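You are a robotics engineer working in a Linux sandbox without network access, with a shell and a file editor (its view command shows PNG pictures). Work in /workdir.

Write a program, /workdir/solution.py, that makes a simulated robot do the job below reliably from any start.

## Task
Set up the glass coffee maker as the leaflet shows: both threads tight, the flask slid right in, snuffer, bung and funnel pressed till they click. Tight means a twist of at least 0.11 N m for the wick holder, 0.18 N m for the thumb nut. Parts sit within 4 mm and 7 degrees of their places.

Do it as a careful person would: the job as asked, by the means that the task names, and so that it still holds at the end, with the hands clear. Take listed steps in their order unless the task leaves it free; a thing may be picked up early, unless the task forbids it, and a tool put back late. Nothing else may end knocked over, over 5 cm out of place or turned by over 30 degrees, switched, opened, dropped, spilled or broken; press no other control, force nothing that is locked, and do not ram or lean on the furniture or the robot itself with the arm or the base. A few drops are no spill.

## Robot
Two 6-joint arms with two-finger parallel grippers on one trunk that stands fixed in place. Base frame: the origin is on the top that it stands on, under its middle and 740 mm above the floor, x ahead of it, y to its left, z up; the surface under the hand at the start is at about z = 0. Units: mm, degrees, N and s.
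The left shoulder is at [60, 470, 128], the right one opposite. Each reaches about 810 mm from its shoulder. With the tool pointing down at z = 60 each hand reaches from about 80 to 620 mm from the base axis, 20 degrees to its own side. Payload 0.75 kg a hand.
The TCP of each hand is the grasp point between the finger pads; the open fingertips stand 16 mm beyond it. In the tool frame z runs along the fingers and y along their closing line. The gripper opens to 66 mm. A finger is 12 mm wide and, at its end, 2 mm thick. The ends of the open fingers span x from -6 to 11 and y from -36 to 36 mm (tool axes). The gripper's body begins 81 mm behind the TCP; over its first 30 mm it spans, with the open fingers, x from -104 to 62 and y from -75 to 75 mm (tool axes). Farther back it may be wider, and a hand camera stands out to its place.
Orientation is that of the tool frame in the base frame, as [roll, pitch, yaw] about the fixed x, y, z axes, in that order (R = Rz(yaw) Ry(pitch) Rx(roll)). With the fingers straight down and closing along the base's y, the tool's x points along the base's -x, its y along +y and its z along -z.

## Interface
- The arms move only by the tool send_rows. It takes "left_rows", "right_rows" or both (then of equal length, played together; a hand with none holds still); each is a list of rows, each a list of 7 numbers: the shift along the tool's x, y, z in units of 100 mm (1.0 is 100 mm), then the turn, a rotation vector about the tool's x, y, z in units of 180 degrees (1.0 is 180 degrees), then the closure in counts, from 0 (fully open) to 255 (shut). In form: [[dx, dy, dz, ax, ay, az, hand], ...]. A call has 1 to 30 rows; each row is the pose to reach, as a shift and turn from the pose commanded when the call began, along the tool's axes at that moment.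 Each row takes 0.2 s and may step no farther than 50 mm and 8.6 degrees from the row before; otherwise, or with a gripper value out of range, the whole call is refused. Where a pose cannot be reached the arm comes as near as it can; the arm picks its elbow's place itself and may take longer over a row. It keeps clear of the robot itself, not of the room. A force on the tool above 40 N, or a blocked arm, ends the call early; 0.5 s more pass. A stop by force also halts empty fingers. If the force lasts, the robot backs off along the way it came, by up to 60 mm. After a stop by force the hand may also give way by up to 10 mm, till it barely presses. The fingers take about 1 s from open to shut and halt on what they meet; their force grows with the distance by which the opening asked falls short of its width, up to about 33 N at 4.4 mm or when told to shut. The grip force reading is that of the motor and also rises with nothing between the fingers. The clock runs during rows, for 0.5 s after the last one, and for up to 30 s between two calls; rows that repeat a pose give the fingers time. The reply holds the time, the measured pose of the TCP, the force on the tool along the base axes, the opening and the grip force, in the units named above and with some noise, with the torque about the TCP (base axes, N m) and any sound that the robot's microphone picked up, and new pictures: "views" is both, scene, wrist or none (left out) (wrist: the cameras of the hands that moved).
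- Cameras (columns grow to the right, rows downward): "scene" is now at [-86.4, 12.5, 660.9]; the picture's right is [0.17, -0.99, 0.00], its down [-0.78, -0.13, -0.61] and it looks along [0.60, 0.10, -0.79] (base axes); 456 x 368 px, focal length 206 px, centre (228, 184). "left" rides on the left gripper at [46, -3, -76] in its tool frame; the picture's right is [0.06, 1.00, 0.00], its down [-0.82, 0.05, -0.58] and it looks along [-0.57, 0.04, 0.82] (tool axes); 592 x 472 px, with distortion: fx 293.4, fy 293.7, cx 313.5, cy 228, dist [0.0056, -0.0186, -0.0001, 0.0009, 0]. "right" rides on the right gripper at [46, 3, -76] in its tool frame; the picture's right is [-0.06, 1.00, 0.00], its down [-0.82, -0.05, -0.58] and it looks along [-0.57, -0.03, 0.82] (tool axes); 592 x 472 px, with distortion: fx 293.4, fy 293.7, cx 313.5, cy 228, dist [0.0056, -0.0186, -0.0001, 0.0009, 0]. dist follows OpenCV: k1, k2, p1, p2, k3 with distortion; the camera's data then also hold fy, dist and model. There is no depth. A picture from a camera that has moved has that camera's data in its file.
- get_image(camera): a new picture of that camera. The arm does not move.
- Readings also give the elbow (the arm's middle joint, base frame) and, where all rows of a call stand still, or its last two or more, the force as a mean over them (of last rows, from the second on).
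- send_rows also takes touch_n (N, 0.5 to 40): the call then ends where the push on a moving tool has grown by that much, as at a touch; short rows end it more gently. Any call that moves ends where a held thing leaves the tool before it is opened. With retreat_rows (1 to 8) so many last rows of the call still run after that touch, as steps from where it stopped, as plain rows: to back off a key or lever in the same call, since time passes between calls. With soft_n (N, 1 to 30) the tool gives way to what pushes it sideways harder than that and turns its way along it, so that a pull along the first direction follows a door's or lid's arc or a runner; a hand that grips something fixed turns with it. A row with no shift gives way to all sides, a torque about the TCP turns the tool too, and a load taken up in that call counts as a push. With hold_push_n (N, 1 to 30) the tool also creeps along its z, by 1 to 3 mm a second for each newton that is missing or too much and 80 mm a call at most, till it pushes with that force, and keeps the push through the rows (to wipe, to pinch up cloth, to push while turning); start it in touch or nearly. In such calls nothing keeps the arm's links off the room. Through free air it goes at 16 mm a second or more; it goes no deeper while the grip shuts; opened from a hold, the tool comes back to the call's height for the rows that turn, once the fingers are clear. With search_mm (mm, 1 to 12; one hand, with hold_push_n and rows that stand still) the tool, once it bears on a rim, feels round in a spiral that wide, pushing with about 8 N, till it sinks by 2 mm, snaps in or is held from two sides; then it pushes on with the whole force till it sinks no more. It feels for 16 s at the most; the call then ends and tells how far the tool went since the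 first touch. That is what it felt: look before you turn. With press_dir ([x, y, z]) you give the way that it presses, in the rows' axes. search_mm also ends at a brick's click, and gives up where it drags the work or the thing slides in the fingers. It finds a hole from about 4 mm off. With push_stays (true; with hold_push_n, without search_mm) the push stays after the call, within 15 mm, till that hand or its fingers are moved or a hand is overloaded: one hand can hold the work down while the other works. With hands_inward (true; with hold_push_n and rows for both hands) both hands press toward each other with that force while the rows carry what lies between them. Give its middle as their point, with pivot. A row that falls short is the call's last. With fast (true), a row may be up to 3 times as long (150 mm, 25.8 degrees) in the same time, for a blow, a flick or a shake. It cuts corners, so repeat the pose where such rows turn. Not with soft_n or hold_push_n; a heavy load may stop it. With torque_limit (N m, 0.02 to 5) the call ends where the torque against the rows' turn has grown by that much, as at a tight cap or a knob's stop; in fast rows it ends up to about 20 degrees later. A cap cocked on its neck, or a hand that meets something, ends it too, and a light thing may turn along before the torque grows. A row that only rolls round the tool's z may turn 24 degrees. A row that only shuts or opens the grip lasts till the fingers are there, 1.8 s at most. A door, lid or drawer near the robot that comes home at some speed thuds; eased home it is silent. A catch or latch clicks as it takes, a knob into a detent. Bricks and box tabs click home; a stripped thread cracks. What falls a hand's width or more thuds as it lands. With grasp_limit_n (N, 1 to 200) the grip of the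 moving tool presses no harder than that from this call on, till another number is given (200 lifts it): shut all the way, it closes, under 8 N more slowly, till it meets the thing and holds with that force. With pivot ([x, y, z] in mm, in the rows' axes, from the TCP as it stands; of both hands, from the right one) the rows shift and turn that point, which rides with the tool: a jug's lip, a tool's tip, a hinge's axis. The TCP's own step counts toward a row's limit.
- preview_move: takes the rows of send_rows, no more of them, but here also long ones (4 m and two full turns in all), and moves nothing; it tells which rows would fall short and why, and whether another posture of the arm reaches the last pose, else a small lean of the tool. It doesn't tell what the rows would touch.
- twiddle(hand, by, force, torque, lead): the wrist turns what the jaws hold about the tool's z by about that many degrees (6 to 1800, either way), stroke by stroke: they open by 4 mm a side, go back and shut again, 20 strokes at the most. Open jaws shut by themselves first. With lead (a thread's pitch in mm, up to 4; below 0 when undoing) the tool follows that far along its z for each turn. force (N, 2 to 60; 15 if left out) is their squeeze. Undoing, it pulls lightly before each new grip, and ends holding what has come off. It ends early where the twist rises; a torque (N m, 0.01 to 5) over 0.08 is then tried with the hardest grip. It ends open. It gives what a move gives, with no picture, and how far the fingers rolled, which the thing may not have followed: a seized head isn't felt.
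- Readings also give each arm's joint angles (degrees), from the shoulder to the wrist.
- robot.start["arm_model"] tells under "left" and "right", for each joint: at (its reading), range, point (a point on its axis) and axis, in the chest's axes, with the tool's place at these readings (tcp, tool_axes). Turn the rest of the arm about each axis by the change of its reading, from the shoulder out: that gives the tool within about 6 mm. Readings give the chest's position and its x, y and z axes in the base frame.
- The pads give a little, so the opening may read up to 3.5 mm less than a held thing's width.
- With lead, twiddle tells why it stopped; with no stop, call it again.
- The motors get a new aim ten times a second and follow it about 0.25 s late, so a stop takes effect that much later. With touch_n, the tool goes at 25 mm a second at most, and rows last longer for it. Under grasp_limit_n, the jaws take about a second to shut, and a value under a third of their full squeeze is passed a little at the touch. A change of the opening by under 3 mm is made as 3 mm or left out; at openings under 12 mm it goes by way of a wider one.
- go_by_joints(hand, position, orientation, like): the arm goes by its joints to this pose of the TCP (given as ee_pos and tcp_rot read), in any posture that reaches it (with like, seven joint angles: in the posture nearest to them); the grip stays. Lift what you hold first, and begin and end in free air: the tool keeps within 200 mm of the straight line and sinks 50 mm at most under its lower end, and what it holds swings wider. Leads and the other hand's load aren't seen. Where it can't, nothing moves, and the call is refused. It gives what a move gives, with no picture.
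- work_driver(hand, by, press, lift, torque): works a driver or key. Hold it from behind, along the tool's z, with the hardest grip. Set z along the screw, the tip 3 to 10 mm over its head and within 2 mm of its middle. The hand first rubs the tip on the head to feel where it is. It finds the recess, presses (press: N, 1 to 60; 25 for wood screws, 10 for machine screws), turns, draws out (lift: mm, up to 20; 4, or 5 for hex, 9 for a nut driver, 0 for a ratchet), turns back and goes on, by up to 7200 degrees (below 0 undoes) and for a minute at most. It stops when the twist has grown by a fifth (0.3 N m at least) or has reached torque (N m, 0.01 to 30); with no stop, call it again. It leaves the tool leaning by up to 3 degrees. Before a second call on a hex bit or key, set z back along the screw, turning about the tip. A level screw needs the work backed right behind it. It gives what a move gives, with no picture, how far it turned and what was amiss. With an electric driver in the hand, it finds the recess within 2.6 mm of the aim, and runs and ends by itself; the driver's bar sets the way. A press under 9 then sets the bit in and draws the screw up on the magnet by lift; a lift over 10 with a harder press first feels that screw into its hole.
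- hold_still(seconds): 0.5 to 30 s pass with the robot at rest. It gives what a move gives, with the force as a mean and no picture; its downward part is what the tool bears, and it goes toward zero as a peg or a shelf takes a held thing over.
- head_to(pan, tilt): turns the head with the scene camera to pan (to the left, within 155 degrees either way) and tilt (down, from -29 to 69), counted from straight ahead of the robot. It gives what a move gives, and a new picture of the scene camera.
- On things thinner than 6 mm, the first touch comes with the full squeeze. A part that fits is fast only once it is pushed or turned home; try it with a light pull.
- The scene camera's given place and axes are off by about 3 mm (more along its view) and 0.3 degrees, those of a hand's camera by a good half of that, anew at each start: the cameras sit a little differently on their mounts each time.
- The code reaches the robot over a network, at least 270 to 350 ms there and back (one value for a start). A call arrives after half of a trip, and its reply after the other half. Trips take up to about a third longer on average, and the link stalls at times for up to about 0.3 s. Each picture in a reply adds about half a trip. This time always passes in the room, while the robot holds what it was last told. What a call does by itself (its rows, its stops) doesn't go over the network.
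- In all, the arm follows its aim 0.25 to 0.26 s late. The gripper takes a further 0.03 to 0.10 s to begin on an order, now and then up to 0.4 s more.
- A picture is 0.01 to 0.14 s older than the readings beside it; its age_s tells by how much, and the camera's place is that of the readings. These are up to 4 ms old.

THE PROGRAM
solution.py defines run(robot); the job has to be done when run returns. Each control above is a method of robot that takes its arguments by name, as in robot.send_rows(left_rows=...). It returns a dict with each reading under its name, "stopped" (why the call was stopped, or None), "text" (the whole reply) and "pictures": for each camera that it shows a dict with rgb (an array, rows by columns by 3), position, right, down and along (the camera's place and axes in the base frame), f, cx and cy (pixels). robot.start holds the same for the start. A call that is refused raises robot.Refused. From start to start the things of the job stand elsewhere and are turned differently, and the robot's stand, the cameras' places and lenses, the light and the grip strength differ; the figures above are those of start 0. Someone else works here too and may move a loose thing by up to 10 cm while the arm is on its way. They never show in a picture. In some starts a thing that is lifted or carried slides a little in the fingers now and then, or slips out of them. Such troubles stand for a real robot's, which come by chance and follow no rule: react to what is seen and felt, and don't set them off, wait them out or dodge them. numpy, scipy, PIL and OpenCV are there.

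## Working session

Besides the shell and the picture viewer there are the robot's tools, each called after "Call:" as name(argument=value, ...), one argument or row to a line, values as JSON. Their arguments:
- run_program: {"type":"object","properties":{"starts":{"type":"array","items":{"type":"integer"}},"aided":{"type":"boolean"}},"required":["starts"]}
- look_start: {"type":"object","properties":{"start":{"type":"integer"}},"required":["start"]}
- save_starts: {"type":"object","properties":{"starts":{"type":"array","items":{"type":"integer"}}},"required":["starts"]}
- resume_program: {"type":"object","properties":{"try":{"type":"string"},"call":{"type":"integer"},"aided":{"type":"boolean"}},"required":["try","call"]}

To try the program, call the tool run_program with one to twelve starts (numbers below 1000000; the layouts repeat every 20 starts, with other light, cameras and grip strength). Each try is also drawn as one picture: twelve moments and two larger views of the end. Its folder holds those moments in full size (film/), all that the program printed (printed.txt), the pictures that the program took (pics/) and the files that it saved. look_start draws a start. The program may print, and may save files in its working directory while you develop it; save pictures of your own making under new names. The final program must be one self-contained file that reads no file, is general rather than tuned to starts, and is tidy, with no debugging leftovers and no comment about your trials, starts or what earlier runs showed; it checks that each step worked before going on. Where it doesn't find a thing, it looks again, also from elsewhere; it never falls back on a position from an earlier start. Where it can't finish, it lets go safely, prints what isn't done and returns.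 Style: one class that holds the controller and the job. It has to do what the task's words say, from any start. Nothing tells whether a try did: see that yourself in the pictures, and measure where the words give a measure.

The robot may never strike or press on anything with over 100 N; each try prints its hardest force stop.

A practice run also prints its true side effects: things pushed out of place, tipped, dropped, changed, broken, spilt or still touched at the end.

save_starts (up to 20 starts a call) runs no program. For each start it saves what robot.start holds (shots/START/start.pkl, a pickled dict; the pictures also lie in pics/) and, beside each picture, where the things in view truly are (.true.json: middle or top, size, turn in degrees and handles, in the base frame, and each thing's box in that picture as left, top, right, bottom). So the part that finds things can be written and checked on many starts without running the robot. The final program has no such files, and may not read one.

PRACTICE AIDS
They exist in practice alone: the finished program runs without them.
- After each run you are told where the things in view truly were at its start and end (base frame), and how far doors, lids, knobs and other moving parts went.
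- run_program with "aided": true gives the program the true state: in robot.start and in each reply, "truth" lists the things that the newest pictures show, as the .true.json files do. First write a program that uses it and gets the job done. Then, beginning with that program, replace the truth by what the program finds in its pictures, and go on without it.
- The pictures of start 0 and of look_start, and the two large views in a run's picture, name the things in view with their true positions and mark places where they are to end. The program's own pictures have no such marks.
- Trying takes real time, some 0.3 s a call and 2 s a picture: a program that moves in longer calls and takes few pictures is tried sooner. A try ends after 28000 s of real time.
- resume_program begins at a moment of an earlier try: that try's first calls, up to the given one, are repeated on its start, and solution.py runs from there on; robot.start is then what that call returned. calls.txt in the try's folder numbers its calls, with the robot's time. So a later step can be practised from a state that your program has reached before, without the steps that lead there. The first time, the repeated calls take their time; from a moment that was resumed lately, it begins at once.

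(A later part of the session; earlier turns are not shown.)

```bash
cd /workdir && cat src/c_vision.py src/d_task.py
```

```text
# --------------------------------------------------------------- pictures

# Colours as logarithms of green, red over green and green over blue, less those of the table's wood.
PAINTS = {
    "table": [(0, 0, 0), (-0.25, 0.02, 0.04)],
    "wood": [(-0.1, 0, -0.02), (-0.45, 0.08, 0.08)],
    "steel": [(0.15, -0.18, -0.36), (-0.25, -0.15, -0.3), (-0.55, -0.04, -0.12)],
    "white": [(0.2, -0.18, -0.33), (-0.1, -0.12, -0.22)],
    "dark": [(-0.65, -0.16, -0.34), (-1.0, -0.12, -0.28), (-0.9, -0.02, -0.08), (-1.4, -0.08, -0.22)],
    "glass": [(-0.22, -0.1, -0.1)],
    "brass": [(-0.45, 0.05, 0.26), (-0.7, 0.1, 0.45), (-0.8, 0.18, 0.55), (-0.15, 0.0, 0.2), (0.3, -0.18, -0.2)],
    "copper": [(-0.3, 0.22, -0.02), (-0.7, 0.28, 0.08), (-1.0, 0.4, 0.28), (-1.1, 0.25, 0.05)],
    "red": [(-0.5, 0.42, -0.2), (-0.9, 0.55, -0.12), (-1.3, 0.6, -0.1)],
}
PAINT_SPREAD = np.array([0.22, 0.05, 0.1], np.float32)
TO_HUES = np.array([[0, 1, 0], [1, -1, 0], [0, 1, -1]], np.float32)
UNCOVERED = 1e4
FINGERTIP_LINES = [((-1.5, 33, 16), (10.2, 0, 0)), ((-1.5, 33, 16), (-4.3, 0, -25)), ((8.8, 34, 16), (5.9, 7.1, -25))]


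def lens_pose(picture):
    pose = shift(picture["position"])
    pose[:3, :3] = Rotation.from_matrix(np.array([picture[axis] for axis in ("right", "down", "along")]).T).as_matrix()
    return pose


def view_of(camera, picture):
    """A picture with its colours and edge directions worked out."""
    sharp = cv2.GaussianBlur(picture["rgb"].astype(np.float32), (0, 0), 0.7)
    tone = np.log(sharp + 25)
    across, down = (cv2.Sobel(tone, cv2.CV_32F, *order) / 8 for order in ((1, 0), (0, 1)))
    grain = np.dstack([(across ** 2 - down ** 2).sum(2), 2 * (across * down).sum(2)])
    grain /= (norm(grain) + 0.03 ** 2)[..., None]
    return SimpleNamespace(
        camera=camera, sharp=sharp, hues=tone @ TO_HUES.T, paints={},
        grain=cv2.GaussianBlur(grain, (0, 0), 0.8).view(np.complex64)[..., 0],
        focal=np.array([picture["f"], picture.get("fy", picture["f"])]), centre=(picture["cx"], picture["cy"]),
        bend=picture.get("dist", np.zeros(5)), cover=np.full(sharp.shape[:2], UNCOVERED, np.float32), wood=None)


def project(view, points):
    """The pixels of points that are given in the camera's frame."""
    depth = np.maximum(points[..., 2], 1)
    x, y = points[..., 0] / depth, points[..., 1] / depth
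    k1, k2, p1, p2, _ = view.bend
    square = np.minimum(x * x + y * y, 2.2)
    swell = 1 + square * (k1 + square * k2) + 2 * (p1 * np.clip(y, -2, 2) + p2 * np.clip(x, -2, 2))
    return np.stack([x * swell + p2 * square, y * swell + p1 * square], -1) * view.focal + view.centre


def cells_of(view, points):
    """Row and column of each point, and whether it shows there, in front of the robot."""
    rows, columns = view.cover.shape
    pixels = np.clip(project(view, points) + 0.5, 0, [columns - 1, rows - 1]).astype(int)
    cells = pixels[..., 1], pixels[..., 0]
    return cells, view.cover[cells] > points[..., 2]


def cover_with(view, pieces, balls, blur):
    """Note at each pixel how near the robot comes, from convex pieces and balls in the camera's frame."""
    balls = balls[balls[:, 2] > balls[:, 3] + 5]
    ring = np.array(arc(0, 0, 1, 0, 360, 13))
    toward = unit(balls[:, :3])
    right = unit(np.cross(toward, [0, 1, 0.01]))
    hoops = balls[:, None, :3] + balls[:, 3, None, None] * (ring @ np.stack([right, np.cross(toward, right)], 1))
    shapes = [(piece[:, 2].mean() - 4, piece) for piece in pieces if piece[:, 2].max() > 5]
    for depth, corners in sorted(shapes + list(zip(balls[:, 2] - balls[:, 3], hoops)), key=lambda shape: -shape[0]):
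        pixels = np.clip(project(view, corners), -9000, 9000).round().astype(np.int32)
        cv2.fillConvexPoly(view.cover, cv2.convexHull(pixels), float(depth))
    view.cover[[0, -1]] = view.cover[:, [0, -1]] = -UNCOVERED
    view.cover = cv2.erode(view.cover, cv2.getStructuringElement(cv2.MORPH_ELLIPSE, (2 * blur + 1,) * 2))


def likeness(view, paint):
    """For each pixel, how sure it is that it shows this paint."""
    if paint not in view.paints:
        scaled = (view.hues - view.wood) / PAINT_SPREAD

        def near(colours):
            return sum(np.exp(-0.5 * cv2.transform((scaled - np.float32(colour) / PAINT_SPREAD) ** 2, np.ones((1, 3))))
                       for colour in colours)
        own = near(PAINTS[paint])
        view.paints[paint] = own / (own + 0.03 + (paint not in ("table", "wood")) * 2 * near(PAINTS["table"]))
    return view.paints[paint]


def colour_match(view, spots, paints):
    """How well spots in the camera's frame show their paints; those out of sight count for nothing."""
    (rows, columns), shown = cells_of(view, spots)
    total = 0
    for paint in set(paints):
        own = paints == paint
        total = total + ((likeness(view, paint)[rows[..., own], columns[..., own]] - 0.3) * shown[..., own]).sum(-1)
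    return total / max(len(paints), 1)


def evidence(view, model, poses):
    """How strongly the picture speaks for each of some poses of a model."""
    across = (poses[:, 0, :3] + 1j * poses[:, 1, :3]) @ model.normals.T
    cells, shown = cells_of(view, carry(poses, model.points))
    edges = (((view.grain[cells] * across.conj() / across).real - 0.2) * shown).sum(-1) / max(len(model.points), 8)
    return 50 * edges + 25 * colour_match(view, carry(poses, model.spots), model.paints)


def search(view, model, prior, spread, random):
    """The pose near a prior that the picture speaks for best, by rounds of trying many and keeping the best."""
    values, vectors = np.linalg.eigh(spread)
    root = vectors * np.sqrt(np.maximum(values, 0))
    pixels = project(view, carry(prior @ nudge(np.vstack([np.zeros(6), root.T])), model.points))
    sways = np.median(norm(pixels[1:] - pixels[0]), 1)
    tried = np.zeros((1, 6))
    width = 1.3
    while width * norm(sways) > 0.9:
        count = int(np.clip(12 * (width * norm(sways)) ** 1.5, 100, 1500))
        tried = np.vstack([tried, tried[random.integers(len(tried), size=count)]
                           + random.normal(size=(count, 6)) * width])
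        scores = evidence(view, model, prior @ nudge(tried @ root.T)) - 0.5 * norm(tried) ** 2
        tried = tried[np.argsort(-scores)[:count // 50 + 2]]
        width *= 0.4
    return prior @ nudge(root @ tried[0])


def find_edges(view, pixels, across, reach):
    """Along the line through each pixel, the offset of the likeliest edge and its contrast."""
    offsets = np.arange(-reach - 1, reach + 1.01, 0.5)
    lines = pixels[:, None] + offsets[:, None] * across[:, None]
    profile = sum(cv2.remap(view.sharp, np.float32(lines + aside * across[:, None, ::-1] * [-1, 1]), None,
                            cv2.INTER_CUBIC, borderMode=cv2.BORDER_REPLICATE) for aside in (-1, 0, 1)) / 3
    slope = norm(profile[:, 2:] - profile[:, :-2])
    before, at, after = slope[:, :-2], slope[:, 1:-1], slope[:, 2:]
    contrast = at / (profile[:, 2:-2].mean(2) + 25) * (at > before) * (at >= after)
    best = np.arange(len(pixels)), (contrast / (contrast + 0.05) * np.exp(-(offsets[2:-2] / reach) ** 2)).argmax(1)
    refinement = np.clip((before - after)[best] / np.minimum((before - 2 * at + after)[best], -1e-6), -1, 1) / 4
    return offsets[2:-2][best[1]] + refinement, contrast[best]


def snap(view, model, pose, prior, spread):
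    """Lay a model's edges onto the picture's; gives the pose, what the picture tells of it and how well it fits."""
    for reach in (4, 3, 2):
        points, normals = carry(pose, model.points), model.normals @ pose[:3, :3].T
        cells, shown = cells_of(view, points)
        across = unit(normals[:, :2])
        offsets, contrast = find_edges(view, project(view, points), across, reach)
        slope = np.c_[model.normals, np.radians(np.cross(model.points, model.normals))]
        slope *= (view.focal[0] / np.maximum(points[:, 2] * norm(normals[:, :2]), 1))[:, None]
        strayed, step = six_of(inv(prior) @ pose), np.zeros(6)
        for _ in range(4):
            misses = offsets - slope @ step
            fitting = shown * contrast ** 2 / (contrast ** 2 + 0.035 ** 2) / (1 + (misses / (0.35 * reach)) ** 2)
            grasp = slope.T @ (slope * fitting[:, None])
            pull = slope.T @ (fitting * offsets)
            step = spread @ np.linalg.solve(np.eye(6) + grasp @ spread, pull + grasp @ strayed) - strayed
        pose = pose @ nudge(step)
    return SimpleNamespace(pose=pose, weight=grasp, pull=pull - grasp @ step, shown=shown.sum(),
                           fit=fitting.sum() / max(shown.sum(), 1))


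def fingertip_model(eye):
    """The outline of the open fingers' ends, as seen from a point."""
    starts, ways = np.moveaxis(np.vstack([FINGERTIP_LINES, np.multiply(FINGERTIP_LINES, [1, -1, 1])]), 1, 0)
    points = (starts + np.linspace(0.1, 0.9, 16)[:, None, None] * ways).reshape(-1, 3)
    return SimpleNamespace(points=points, normals=unit(np.cross(np.tile(ways, (16, 1)), points - eye)),
                           spots=np.zeros((0, 3)), paints=np.array([]))


def plan_points(pitch=5.0):
    """A grid on the table's plane, all round the robot."""
    return np.mgrid[-700:701:pitch, -400:801:pitch, :1].transpose(1, 2, 3, 0)[:, :, 0, [1, 0, 2]]


def prism(corners, apex=(0, 0, 1e9)):
    """The planes (outward normal, offset) that rise from round some points of the table, straight up or to an apex."""
    corners = cv2.convexHull(np.float32(corners)[:, :2].copy())[:, 0].astype(float)
    corners = np.c_[corners, np.zeros(len(corners))]
    normals = unit(np.cross(np.roll(corners, -1, 0) - corners, apex - corners))
    return np.c_[normals, (normals * corners).sum(1)]


def wedge(hidden, eye, height):
    """The ends and slopes of a ridged thing that hides just these points of the table from an eye."""
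    corners, middle = cv2.boxPoints(cv2.minAreaRect(np.float32(hidden[:, :2]))), hidden.mean(0) + height * UP
    walls, sightlines = prism(corners), prism(corners, eye)
    far = (walls[:, :3] @ (middle - eye)).argmax()
    away, ends = walls[far, :3], walls[[far - 1, far - 3], :3]
    ridge = middle - away * beyond(sightlines[[far]], middle) / (away @ sightlines[far, :3])
    foot = hidden[(hidden - middle) @ away < 0]
    return np.vstack([np.c_[ends, (foot @ ends.T).max(0) + 6], sightlines[far],
                      prism(corners, ridge)[far - 2] + [0, 0, 0, 25]])


def beyond(planes, points):
    """How far points lie outside a convex body, from its nearest face or edge."""
    heights = points @ planes[:, :3].T - planes[:, 3]
    height, cosines = heights.max(-1), (planes[:, :3] @ planes[:, :3].T)[heights.argmax(-1)]
    aside = ((heights - height[..., None] * cosines) / np.sqrt(np.maximum(1 - cosines ** 2, 1e-3))).max(-1)
    return np.where(height > 0, np.hypot(height, aside), height)


# --------------------------------------------------------------- the task

# What a part goes on, its pose there, how far above that it begins to enter, the height and width at which it is
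# gripped, and the light push under which it goes in. Threaded parts are given where they rest on the start of their threads.
Step = namedtuple("Step", "base seat entry grip width push")
STEPS = {
    BURNER: Step(STAND, shift(0, 0, 6), 6, 17, 52, 3),
    WICK: Step(BURNER, shift(0, 0, 30.5), 5.5, 12.5, 30.6, 3),
    SNUFFER: Step(WICK, shift(0, 0, 14.8), 12.2, 13, 18, 3),
    BRACKET: Step(STAND, POST @ shift(0, 0, 176), 31, 12, 23.2, 4),
    NUT: Step(STAND, POST @ shift(0, 0, 201.7), 5.3, 16, 27.6, 3),
    FLASK: Step(BRACKET, shift(72, 0, -100), 4, 121.5, 51.8, 1.5),
    BUNG: Step(FLASK, shift(0, 0, 113.7), 12.3, 25, 42, 3),
    FUNNEL: Step(BUNG, shift(0, 0, -88.3), 112, 212, 2.5, 3),
    ROD: Step(FUNNEL, shift(0, 0, 90), 127, 110, 13, 1),
    LID: Step(FUNNEL, shift(0, 0, 211.7), 5.5, 28, 20.4, 1),
}
CLICKING = {SNUFFER: 24, BUNG: 28, FUNNEL: 30}

# Degrees till a thread seats, mm a turn, N m a degree from there on, the twist to reach and the push while turning.
Thread = namedtuple("Thread", "run pitch stiffness twist push")
THREADS = {WICK: Thread(720, 2, 0.007, 0.16, 17), NUT: Thread(2160, 1, 0.013, 0.29, 3)}

# How far things may give way, along and about their own axes, when something is fitted onto them.
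PLAY = {STAND: (2, 2, 0, 0, 0, 1.5), BURNER: (0.7, 0.7, 0, 0, 0, 0), BRACKET: (0.2, 0.2, 0, 0.3, 0.5, 0.7),
        FLASK: (1.5, 1.5, 0.2, 1, 1, 0)}
RIM, NECK = 32.5, 105

# The leans at which parts come to rest on the table; they are put down at the first.
LEANS = {BURNER: (0, 90, 137, 180), WICK: (0, 90, 134), SNUFFER: (0, 90), BRACKET: (0, 174), NUT: (0, 70, 180),
         FLASK: (0, 99), BUNG: (0, 66, 180), FUNNEL: (80,), ROD: (98,), LID: (0, 140)}
Kind = namedtuple("Kind", "tilt drawback poses")
BRACKET_NECK = shift(29, 0, -1.5)
TILTS = (-135, -120, -90, -45, -30, -20, -10, 0, 10, 20, 30, 40, 45, 50, 55, 60, 90, 120, 135, 150)
TABLE_TILTS = (-40, 55)
DETOUR = 300


def resting(name, poses):
    """Poses of a thing, raised or lowered till it touches the table."""
    return shift(np.multiply.outer(-carry(poses, SKINS[name])[..., 2].min(-1), UP)) @ poses


def off_table(poses):
    """Tool poses, raised as far as keeps the fingers off the table."""
    balls = finger_balls(0)
    lowest = (carry(poses, balls[:, :3])[..., 2] - balls[:, 3]).min(-1)
    return shift(np.multiply.outer(np.maximum(2.5 - lowest, 0), UP)) @ poses


def approach(name):
    """A part's way to its seat, as offsets from there; it is lined up at the second and let go by the last."""
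    if name == FLASK:
        return np.array([(85, 0, 4), (55, 0, 4), (-1.5, 0, 4), (-1.5, 0, -1.5)])
    entry = STEPS[name].entry
    return np.outer([entry + (25 if entry < 100 else 15), entry + 4, 24 if name == ROD else -1.5], UP)


def loose_gap(name):
    return max(STEPS[name].width + 11, 24)


def wide_gap(name):
    return min(STEPS[name].width + 24, WIDEST)


def lift_of(name):
    return shift(UP * max(40, STEPS[name].entry + 13))


def backed(pose, mm):
    """A tool pose drawn back and up."""
    return shift(np.multiply.outer(mm, UP / 2)) @ pose @ shift(np.multiply.outer(mm, -UP / 2))


def nose(name):
    """The point of a part that has to find its way in."""
    return UP * NECK * (name == FLASK)


def grasp_of(name, heading, tilt, aside=0):
    """The tool's pose in a part's frame; the pads rise with the tilt, so that the fingers reach no lower."""
    angle = np.radians(np.abs(tilt))
    ahead, rise = (tilt / 5 - 3, (tilt - 45) / 3) if name == FUNNEL else (0, 8 * np.cos(angle) + 6 * np.sin(angle) - 8)
    return spin(Z, heading) @ hand_pose((ahead, aside, STEPS[name].grip + max(rise, 0)), 0, tilt)


def grasps_of(name, pitch=15):
    """Kinds of grasp: the tilt, the drawback for fitting, and the tool's poses that differ by a turn about the part."""
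    headings = np.arange(0, 360, pitch)
    if name == FUNNEL:
        return [Kind(tilt, abs(tilt - 45) / 2, grasp_of(name, headings, tilt, aside))
                for tilt in range(40, 61, 5) for aside in (-RIM, RIM)]
    kinds = [Kind(tilt, max(tilt / 4, -tilt / 2) if abs(tilt) <= 60 else np.inf, grasp_of(name, turn, tilt))
             for tilt in TILTS for turn in ([[0], [180]] if name == BRACKET else [headings])]
    return kinds + [Kind(tilt, np.inf, BRACKET_NECK @ poses) for tilt, _, poses in kinds if name == BRACKET]


def lean_down(name, tilt):
    """The lean nearest to its first at which a part that is gripped with this tilt can be put on the table."""
    return tilt - np.clip(tilt - LEANS[name][0], *TABLE_TILTS)
```

```bash
cd /workdir && cat src/e_world.py
```

```text
# ---------------------------------------------------------- what is where

LENS = {"left": "left camera", "right": "right camera", "scene": "scene camera"}
FOOT = {hand: hand + " shoulder" for hand in HANDS}
SLOTS = ([(hand, kind) for hand in HANDS for kind in ("offset", "flex", "drift")]
         + [*LENS.values(), *FOOT.values(), *THINGS])
SLOT = {name: slice(6 * index, 6 * index + 6) for index, name in enumerate(SLOTS)}
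PROBES = np.vstack([np.zeros(6 * len(SLOTS)), PROBE * np.eye(6 * len(SLOTS))])
JOINT_DOUBTS = {"offset": (1.2, 1.2, 1.2, 3, 3, 3), "flex": (0, 0.03, 0.03, 0.15, 0.25, 0),
                "drift": (0.07, 0.07, 0.07, 0.15, 0.15, 0.2)}
USUAL_FLEX = np.array([0, -0.03, -0.035, -0.19, -0.3, 0])
LEAFLET_TOP, OVERHANG = (0, 0, 1, 280), 35
ANCHORS = {STAND: ((0, 0, 6), "steel"), BURNER: ((0, 0, 20), "copper"), WICK: ((0, 0, 10), "brass"),
           SNUFFER: ((0, 0, 14), "steel"), BRACKET: ((0, 0, 14), "dark"), NUT: ((0, 0, 16), "brass"),
           FLASK: ((0, 0, 36), "glass"), BUNG: ((0, 0, 18), "red"), FUNNEL: ((0, 0, 160), "glass"),
           ROD: ((0, 0, 48), "white"), LID: ((0, 0, 10), "dark"), FULL_RACK: ((-30, 0, 150), "glass")}
LEAST_FIT = {FLASK: 0.45, FUNNEL: 0.4, RACK: 0.37, FULL_RACK: 0.35}
PLAIN_FIT, SURE = 0.57, 13
SLIP = np.array([2, 0.3, 2, 1, 4, 1])
NOWHERE = shift(0, 0, -5000)
SIGHT_STEPS = np.r_[1.5, 2.5, np.arange(4, 30, 2), np.arange(30, 300, 4)]


def reach_for(view, name):
    """How far off a camera can tell a thing from others."""
    return 380 if GIRTH[name] < 16 else view.reach


class CoffeeMakerJob:
    """Keeps track of arms and parts in one Kalman filter, moves the arms and does the job."""

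    def __init__(self, robot):
        self.robot = robot
        self.random = np.random.default_rng(0)
        self.shoulder = {hand: np.array(robot.start["arm_model"][hand]["point"][1]) + robot.start["chest position"]
                         for hand in HANDS}
        self.read_tool, self.joints, self.gap = {}, {}, {}
        self.order, self.slack = dict.fromkeys(HANDS, 0), {}
        self.opening = {hand: WIDEST for hand in HANDS}
        self.parent, self.base, self.wood = {}, {}, {}
        self.lost = set(THINGS).difference(IN_RACK)
        self.sides = (-560, 560)
        self.table = prism([(x, y) for x in (-50, 380) for y in (-340, 340)])
        self.leaflet = np.vstack([self.table + [0, 0, 0, 20], LEAFLET_TOP])  # till it is found it may be anywhere
        self.daring, self.heard = 0, ""
        self.turned, self.tightness = dict.fromkeys(THREADS, 0), dict.fromkeys(THREADS, 0)
        self.bias = np.zeros(6 * len(SLOTS))
        self.doubt = np.zeros((len(self.bias),) * 2)
        self.read(robot.start)
        for hand in HANDS:
            self.resync(hand)
            self.put(FOOT[hand], None, shift(self.shoulder[hand]), (2, 2, 2, 0.15, 0.15, 0))
            self.put(LENS[hand], hand, inv(self.read_tool[hand]) @ lens_pose(robot.start["pictures"][hand]),
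                     (1.8, 1.8, 2.5, 0.18, 0.18, 0.18))
            self.bias[SLOT[hand, "flex"]] = USUAL_FLEX
            for kind, doubts in JOINT_DOUBTS.items():
                self.doubt[SLOT[hand, kind], SLOT[hand, kind]] = np.diag(np.square(doubts))
        for name in THINGS:
            self.put(name, RACK if name in IN_RACK else None, IN_RACK.get(name, NOWHERE), (1, 1, 0.5, 0.7, 0.7, 0))

    # ------------------------------------------------------------- filter

    def put(self, name, parent, pose, doubts, frame=np.eye(4)):
        """Place a thing anew, with these standard deviations."""
        self.parent[name], self.base[name] = parent, pose
        self.doubt[SLOT[name]] = self.doubt[:, SLOT[name]] = 0
        self.loosen(name, doubts, frame)

    def lose(self, name):
        """Note that a part has gone down onto the table, near where it was."""
        self.put(name, None, resting(name, self.pose(name)), np.zeros(6))
        self.lost.add(name)

    def loosen(self, name, doubts, frame=np.eye(4)):
        """Allow that a thing has moved, along and about the axes of a frame that is given in its own."""
        self.doubt[SLOT[name], SLOT[name]] += scatter(doubts, frame)

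    def forget_drift(self, hand, turned):
        """What is known of an arm's small local errors fades as it moves."""
        slot, kept = SLOT[hand, "drift"], np.exp(-np.abs(turned * JOINT_EFFORT).sum() / 50)
        self.bias[slot] *= kept
        self.doubt[slot] *= kept
        self.doubt[:, slot] *= kept
        self.doubt[slot, slot] += (1 - kept ** 2) * np.diag(np.square(JOINT_DOUBTS["drift"]))

    def true_links(self, hand, joints, errors=PROBES[0]):
        offset, flex, drift = ((self.bias + errors)[..., SLOT[hand, kind]] for kind in JOINT_DOUBTS)
        frames = links(np.zeros(3), joints + offset + drift + flex * own_weight(joints))
        return self.pose(FOOT[hand], errors)[..., None, :, :] @ frames

    def tool_at(self, hand, joints):
        return self.true_links(hand, joints)[..., 6, :, :]

    def solve(self, hand, pose):
        """The joint readings at which the tool truly has a pose."""
        offset, flex, drift = (self.bias[SLOT[hand, kind]] for kind in JOINT_DOUBTS)
        joints = inverse(np.zeros(3), inv(self.base[FOOT[hand]]) @ pose) - offset - drift
        return joints - flex * own_weight(joints)

    def pose(self, name, errors=PROBES[0]):
        if name is None:
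            return np.eye(4)
        if name in HANDS:
            return self.true_links(name, self.joints[name], errors)[..., 6, :, :]
        own = self.base[name] if errors.ndim == 1 else self.base[name] @ nudge(errors[:, SLOT[name]])
        return self.pose(self.parent[name], errors) @ own

    def within(self, frame, name):
        return inv(self.pose(frame)) @ self.pose(name)

    def relation(self, frame, name, errors=0):
        """A thing's pose in a frame, and how that varies with all that is in doubt."""
        poses = inv(self.pose(frame, PROBES + errors)) @ self.pose(name, PROBES + errors)
        return poses[0], six_of(inv(poses[0]) @ poses[1:]).T / PROBE

    def attach(self, name, parent):
        """From now on a thing moves with another."""
        self.base[name], slope = self.relation(parent, name)
        self.parent[name] = parent
        self.doubt[SLOT[name]] = slope @ self.doubt
        self.doubt[:, SLOT[name]] = self.doubt @ slope.T

    def learn(self, frame, name, pose, weight, pull=np.zeros(6), noise=np.zeros((6, 6))):
        """Take in that a thing has about this pose in a frame; weight and pull are those of the measurement's cost."""
        errors = 0 * self.bias
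        for _ in range(3):
            expected, slope = self.relation(frame, name, errors)
            gain = self.doubt @ slope.T @ inv(np.eye(6) + weight @ (slope @ self.doubt @ slope.T + noise))
            errors = gain @ (pull + weight @ (six_of(inv(expected) @ pose) + slope @ errors))
        self.doubt -= gain @ weight @ slope @ self.doubt
        self.doubt = (self.doubt + self.doubt.T) / 2
        self.bias += errors
        for thing in self.base:
            self.base[thing] = self.base[thing] @ nudge(errors[SLOT[thing]])
            self.bias[SLOT[thing]] = 0

    def pin(self, name, parent, pose, doubts, frame=np.eye(4)):
        """Take in that a thing rests on another with this pose."""
        self.attach(name, parent)
        self.learn(parent, name, pose, inv(scatter(doubts, frame)))

    def known(self, name):
        return not any(name in self.family(lost) for lost in self.lost)

    def held(self, hand):
        return next((name for name in THINGS if self.parent.get(name) == hand), None)

    def family(self, name):
        """A part and all that sits on it."""
        return [name] + [member for child in THINGS if self.parent.get(child) == name for member in self.family(child)]

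    # ------------------------------------------------------------- seeing

    def view(self, camera, picture=None):
        """A picture, with the robot marked in it and the colour of the table's wood."""
        view = view_of(LENS[camera], picture or self.robot.get_image(camera=camera)["pictures"][camera])
        into = inv(self.pose(view.camera))
        pieces, balls = [], [FIXED_BALLS]
        for hand in HANDS:
            pieces += list(carry(into @ self.pose(hand), finger_slices(self.gap[hand])))
            balls += [np.column_stack(self.limbs(hand, self.joints[hand]))] * (hand != camera)
        balls = np.vstack(balls)
        cover_with(view, pieces, np.c_[carry(into, balls[:, :3]), balls[:, 3]], 2 if camera == "scene" else 4)
        points = plan_points().reshape(-1, 3)
        points = points[beyond(self.table, points) < 0]
        cells, shown = cells_of(view, carry(into, points))
        hues = view.hues[cells][shown]
        woody = hues[(hues[:, 1] > 0.08) & (hues[:, 1] < 0.35) & (hues[:, 2] > 0.22)]
        if len(woody) > max(300, len(hues) / 3) or not self.wood:
            self.wood[camera] = np.median(woody, 0)
        view.wood = self.wood.get(camera, self.wood.get("scene"))
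        view.reach = 1100 if camera == "scene" else 520
        return view

    def squash(self, name):
        """The linear map by which the fingers flatten the rubber bung, in its own axes."""
        hand = self.parent.get(name)
        if name != BUNG or hand not in HANDS:
            return np.eye(3)
        across = self.within(name, hand)[:3, 1]
        return np.eye(3) - np.outer(across, across) * max(1 - (self.gap[hand] + 1) / STEPS[name].width, 0)

    def model(self, view, name, pose, others=(), count=400):
        """The edges and the painted spots of a thing that a camera sees when the thing has this pose before it."""
        squash = self.squash(name)
        eye = inv(squash) @ inv(pose)[:3, 3]
        step = max(2.5 * norm(eye - HULLS[name]).min() / view.focal[0], 0.8)
        points, normals = contour(SHAPES[name], eye, min(step, GIRTH[name] / 3))
        spots, outward, paints = skin(name, 4)
        front = np.flatnonzero((outward * unit(eye - spots)).sum(1) > 0.3)
        opaque = [[body for body in shape if body.paint != "glass"] for shape in (SHAPES[name], *others)]

        def in_sight(points, most):
            pixels = project(view, carry(pose, points))
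            chosen = np.flatnonzero((np.abs(pixels - view.centre) < np.add(view.centre, 60)).all(1))
            chosen = self.random.permutation(chosen)[:2 * most]
            ways = eye - points[chosen]
            rays = points[chosen, None] + unit(ways)[:, None] * np.minimum(SIGHT_STEPS, norm(ways)[:, None])[..., None]
            free = np.ones(len(chosen), bool)
            for shape in opaque:
                free[free] = distance_to(shape, rays[free]).min(1) > -0.5
            return chosen[free][:most]

        edges, painted = in_sight(points, count), front[in_sight(spots[front], 20 + count // 5)]
        return SimpleNamespace(points=points[edges] @ squash, normals=unit(normals[edges] @ inv(squash)),
                               spots=spots[painted] @ squash, paints=paints[painted])

    def fit_fingers(self, hand):
        """Find how a hand's camera sits, from where it sees the open fingers."""
        view = self.view(hand)
        view.cover[1:-1, 1:-1] = UNCOVERED
        prior, slope = self.relation(view.camera, hand)
        model, spread = fingertip_model(inv(prior)[:3, 3]), slope @ self.doubt @ slope.T
        fit = snap(view, model, search(view, model, prior, spread, self.random), prior, spread)
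        if fit.fit > 0.7:
            self.learn(view.camera, hand, fit.pose, fit.weight, fit.pull, scatter((0.3, 0.2, 0.5, 0.2, 0.2, 0.2)))

    def slip(self, name, scale):
        """The covariance of how far a held part may have slid in the fingers."""
        hand = self.parent[name]
        return scatter(scale * SLIP, inv(self.within(hand, name)) @ PAD) if hand in HANDS else 0

    def sight(self, view, name):
        """Seek a thing in a picture near where it is thought to be and learn from it; None if that is unclear.

        A held part is also sought farther off, and taken to have slid if it fits much better there.
        """
        prior, slope = self.relation(view.camera, name)
        others = [placed(SHAPES[other], self.within(name, other)) for other in THINGS if other != name
                  and norm(self.within(name, other)[:3, 3]) < BULK[name] + BULK[other] + 80]
        model = self.model(view, name, prior, others)
        if cells_of(view, carry(prior, model.points))[1].sum() < 24:
            return None
        middle = model.points.mean(0)
        ray, size = middle - inv(prior)[:3, 3], np.sqrt(np.mean(norm(model.points - middle) ** 2))
        blur = 0.12 + 0.15 * norm(ray) / view.focal[0]
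        noise = scatter(blur * np.array([1, 1, norm(ray) / size, 80 / size, 80 / size, 60 / size]), facing(middle, ray))
        best, slid = None, 0
        for scale in (0, 1, 3) if self.parent[name] in HANDS else (0,):
            spread = slope @ self.doubt @ slope.T + noise + self.slip(name, scale)
            pose = search(view, model, prior, spread, self.random)
            outline = self.model(view, name, pose, others)
            fit = snap(view, outline, pose, prior, spread) if len(outline.points) >= 24 else None
            if fit and fit.shown >= 24 and (not best or fit.fit > 1.15 * best.fit):
                best, slid = fit, scale
                self.last = fit, outline, evidence(view, outline, fit.pose[None])[0], prior, spread, scale
        if not best or best.fit < 0.8 * LEAST_FIT.get(name, PLAIN_FIT):
            return False if best and best.fit < 0.35 else None
        self.allow_slip(name, slid)
        self.learn(view.camera, name, best.pose, best.weight, best.pull, noise)
        return True

    def allow_slip(self, name, scale):
        self.doubt[SLOT[name], SLOT[name]] += self.slip(name, scale)

    def look(self, camera):
        """Take a picture, sight what it should show and seek in it what is missing."""
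        view = self.view(camera)
        hulls = {name: carry(self.within(view.camera, name), HULLS[name]) for name in THINGS}
        share = {name: (cells_of(view, hull)[1] & (norm(hull) < view.reach)).mean() for name, hull in hulls.items()}
        names = sorted(filter(share.get, share), key=lambda name: -share[name] * BULK[name] / norm(hulls[name]).mean())
        before, trials = (self.bias, self.doubt, self.base), []
        for first in range(min(len(names), 3) or 1):
            self.bias, self.doubt, self.base = (store.copy() for store in before)
            verdicts = {name: self.sight(view, name) for name in names[first:] + names[:first]}
            seen = [name for name in verdicts if verdicts[name]]
            absent = [name for name in verdicts if verdicts[name] is False and share[name] > 0.7]
            trials.append((seen, absent, self.bias, self.doubt, self.base))
            if len(absent) < max(len(seen), 1):  # else the first may have been moved and misled the rest
                break
        view.seen, view.absent, self.bias, self.doubt, self.base = max(trials, key=lambda trial: len(trial[0]))
        self.lost = self.lost.union(name for name in view.absent if self.parent[name] is None).difference(view.seen)
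        view.seen += self.find(view)
        return view

    def survey_table(self, view):
        """Find the table's edges, square to the robot, and the leaflet, the one big thing on it."""
        points = plan_points()
        xs, ys = points[0, :, 0], points[:, 0, 1]
        cells, shown = cells_of(view, carry(inv(self.pose(view.camera)), points))
        light, red, yellow = np.moveaxis((view.hues - view.wood)[cells], -1, 0)
        pale = shown & (yellow + 0.15 * np.clip(light, -0.7, 0.3) < -0.19)
        wood, ahead = shown & ~pale & (red > -0.12), (xs > 200) & (xs < 380)
        self.sides = ys[wood[:, ahead].sum(1) > 0.6 * shown[:, ahead].sum(1)][[0, -1]]
        seen = wood.sum(0) > 30
        tones = np.interp(xs, xs[seen], np.ma.median(np.ma.array(light - 2 * red, mask=~wood), 0)[seen])
        steps = np.convolve(np.pad(tones, 8, "edge"), np.sign(np.arange(-8, 9)) / 8, "valid")
        edges = [xs[(sense * steps * beside).argmax()] if (sense * steps * beside).max() > 0.2 else end
                 for sense, beside, end in ((-1, xs < -30, xs[0]), (1, xs > 250, xs[-1]))]
        self.table = prism([(x, y) for x in edges for y in self.sides])
        pale = np.uint8(pale & (beyond(self.table, points) < -10))
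        pales, woods = (cv2.blur(np.float32(mask), (29, 29)) for mask in (pale, wood))
        near = cv2.dilate(np.uint8((pales > 0.2) & (pales > 5 * woods)), np.ones((37, 37)))
        hidden = points[cv2.morphologyEx(pale & near, cv2.MORPH_OPEN, np.ones((7, 7))) > 0]
        self.leaflet = np.array([(0, 0, 1, NOWHERE[2, 3])])
        if len(hidden):
            self.leaflet = np.vstack([prism(hidden) + [0, 0, 0, 10], LEAFLET_TOP])
        if len(hidden) and beyond(self.table, hidden).max() < -25 < hidden[:, 0].min():
            self.leaflet = np.vstack([self.leaflet, wedge(hidden, self.pose(view.camera)[:3, 3], LEAFLET_TOP[3])])

    def table_points(self, pitch):
        """A grid over the table, without the leaflet's place."""
        grid = plan_points(pitch).reshape(-1, 3)
        return grid[(beyond(self.table, grid) < 0) & (beyond(self.leaflet, grid) > 10)]

    def candidates(self, view, name, reach):
        """The likeliest places of a thing on the table, each with its evidence; after a mishap it may lie any way."""
        into = inv(self.pose(view.camera))
        pitch = np.clip(GIRTH[name] / 5, 2.5, 6)
        grid = self.table_points(pitch)
        grid = grid[norm(carry(into, grid)) < reach]
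        anchor, paint = ANCHORS[name]
        telling = cv2.GaussianBlur(likeness(view, paint), (0, 0), 0.8)
        poses = []
        for rest in resting(name, spin(Y, LEANS.get(name, [0])[:None if self.daring else 1])):
            turns = spin(Z, np.arange(0, 360, 10 if name in ANGULAR or tipped(rest) else 360)) @ rest
            cells, shown = cells_of(view, carry(into, grid + moved(rest, anchor) * UP))
            likely = grid[shown & (telling[cells] > 0.08)]
            likely = self.random.permutation(likely)[:60000 // len(turns)]
            poses += [shift(likely - moved(turn, anchor) * [1, 1, 0]) @ turn for turn in turns]
        poses = np.vstack(poses)
        if not len(poses):
            return []
        eyes = inv(into @ poses)[:, :3, 3]
        aspects = np.unique(np.round(unit(eyes) * 3), axis=0, return_inverse=True)[1].ravel()
        scores, found = np.zeros(len(poses)), []
        for aspect in set(aspects):
            own = np.flatnonzero(aspects == aspect)
            model = self.model(view, name, into @ poses[own[norm(eyes[own] - eyes[own].mean(0)).argmin()]], count=50)
            scores[own] = np.concatenate([evidence(view, model, into @ poses[own[first:first + 2000]])
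                                          for first in range(0, len(own), 2000)])
        while len(found) < 8 and scores.max(initial=0) > 0:
            pose = poses[scores.argmax()]
            alike = np.abs(poses[:, :3, :3] - pose[:3, :3]).max((1, 2)) < 0.3
            scores[alike & (norm(moved(poses, anchor) - moved(pose, anchor)) < 0.2 * GIRTH[name] + 12)] = 0
            found.append(self.judge(view, name, pose, pitch))
        return found

    def judge(self, view, name, pose, doubt):
        """How sure it is that a thing lies on the table near a pose, and its best pose there."""
        camera, yaw = self.pose(view.camera), 6 * (name in ANGULAR or tipped(pose))
        prior, spread = inv(camera) @ pose, scatter([doubt, doubt, 1, 0, 0, yaw], level_frame(pose))
        model = self.model(view, name, prior, count=200)
        if len(model.points) < 8:
            return 0, pose
        fit = snap(view, model, search(view, model, prior, spread, self.random), prior, spread)
        sureness = evidence(view, model, fit.pose[None])[0] * fit.fit * (fit.fit > LEAST_FIT.get(name, PLAIN_FIT))
        return sureness * (2 if name == FULL_RACK else 1), camera @ fit.pose

    def blot(self, view, names):
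        """Let the patches of a picture that known things explain count for nothing else."""
        for name in names:
            pose = self.within(view.camera, name)
            pixels = project(view, carry(pose, SKINS[name])).round().astype(int)
            for pixel in pixels[(np.abs(pixels) < 1000).all(1)]:
                cv2.circle(view.cover, pixel.tolist(), int(2.5 * view.focal[0] / norm(pose[:3, 3])) + 1, 0, -1)

    def find(self, view):
        """Place those missing things that a picture shows on the table, the surest first; gives their names."""
        self.blot(view, filter(self.known, THINGS) if self.lost else ())
        finds, found = [], []
        for name in filter(self.lost.__contains__, THINGS):
            shape = FULL_RACK if name == RACK else name
            finds += [(score, name, shape, pose) for score, pose in self.candidates(view, shape, reach_for(view, name))
                      if score > SURE]
        while finds:
            _, name, _, pose = max(finds, key=lambda find: find[0])
            askew, level = 1.5 * tipped(pose), level_frame(pose)
            self.put(name, view.camera, inv(self.pose(view.camera)) @ pose,
                     (3, 3, 3, 1 + askew, 1 + askew, 3 * (name in ANGULAR or tipped(pose))), level)
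            self.pin(name, None, resting(name, pose), np.add((FREE, FREE, 0.3, 0.2, 0.2, FREE), askew), level)
            self.lost.remove(name)
            found += [member for member in self.family(name) if self.sight(view, member)]
            self.blot(view, self.family(name))
            finds = [(self.judge(view, shape, at, 1)[0] if norm((at - pose)[:2, 3]) < 250 else score, other, shape, at)
                     for score, other, shape, at in finds if other != name]
            finds = [find for find in finds if find[0] > SURE]
        return found
```

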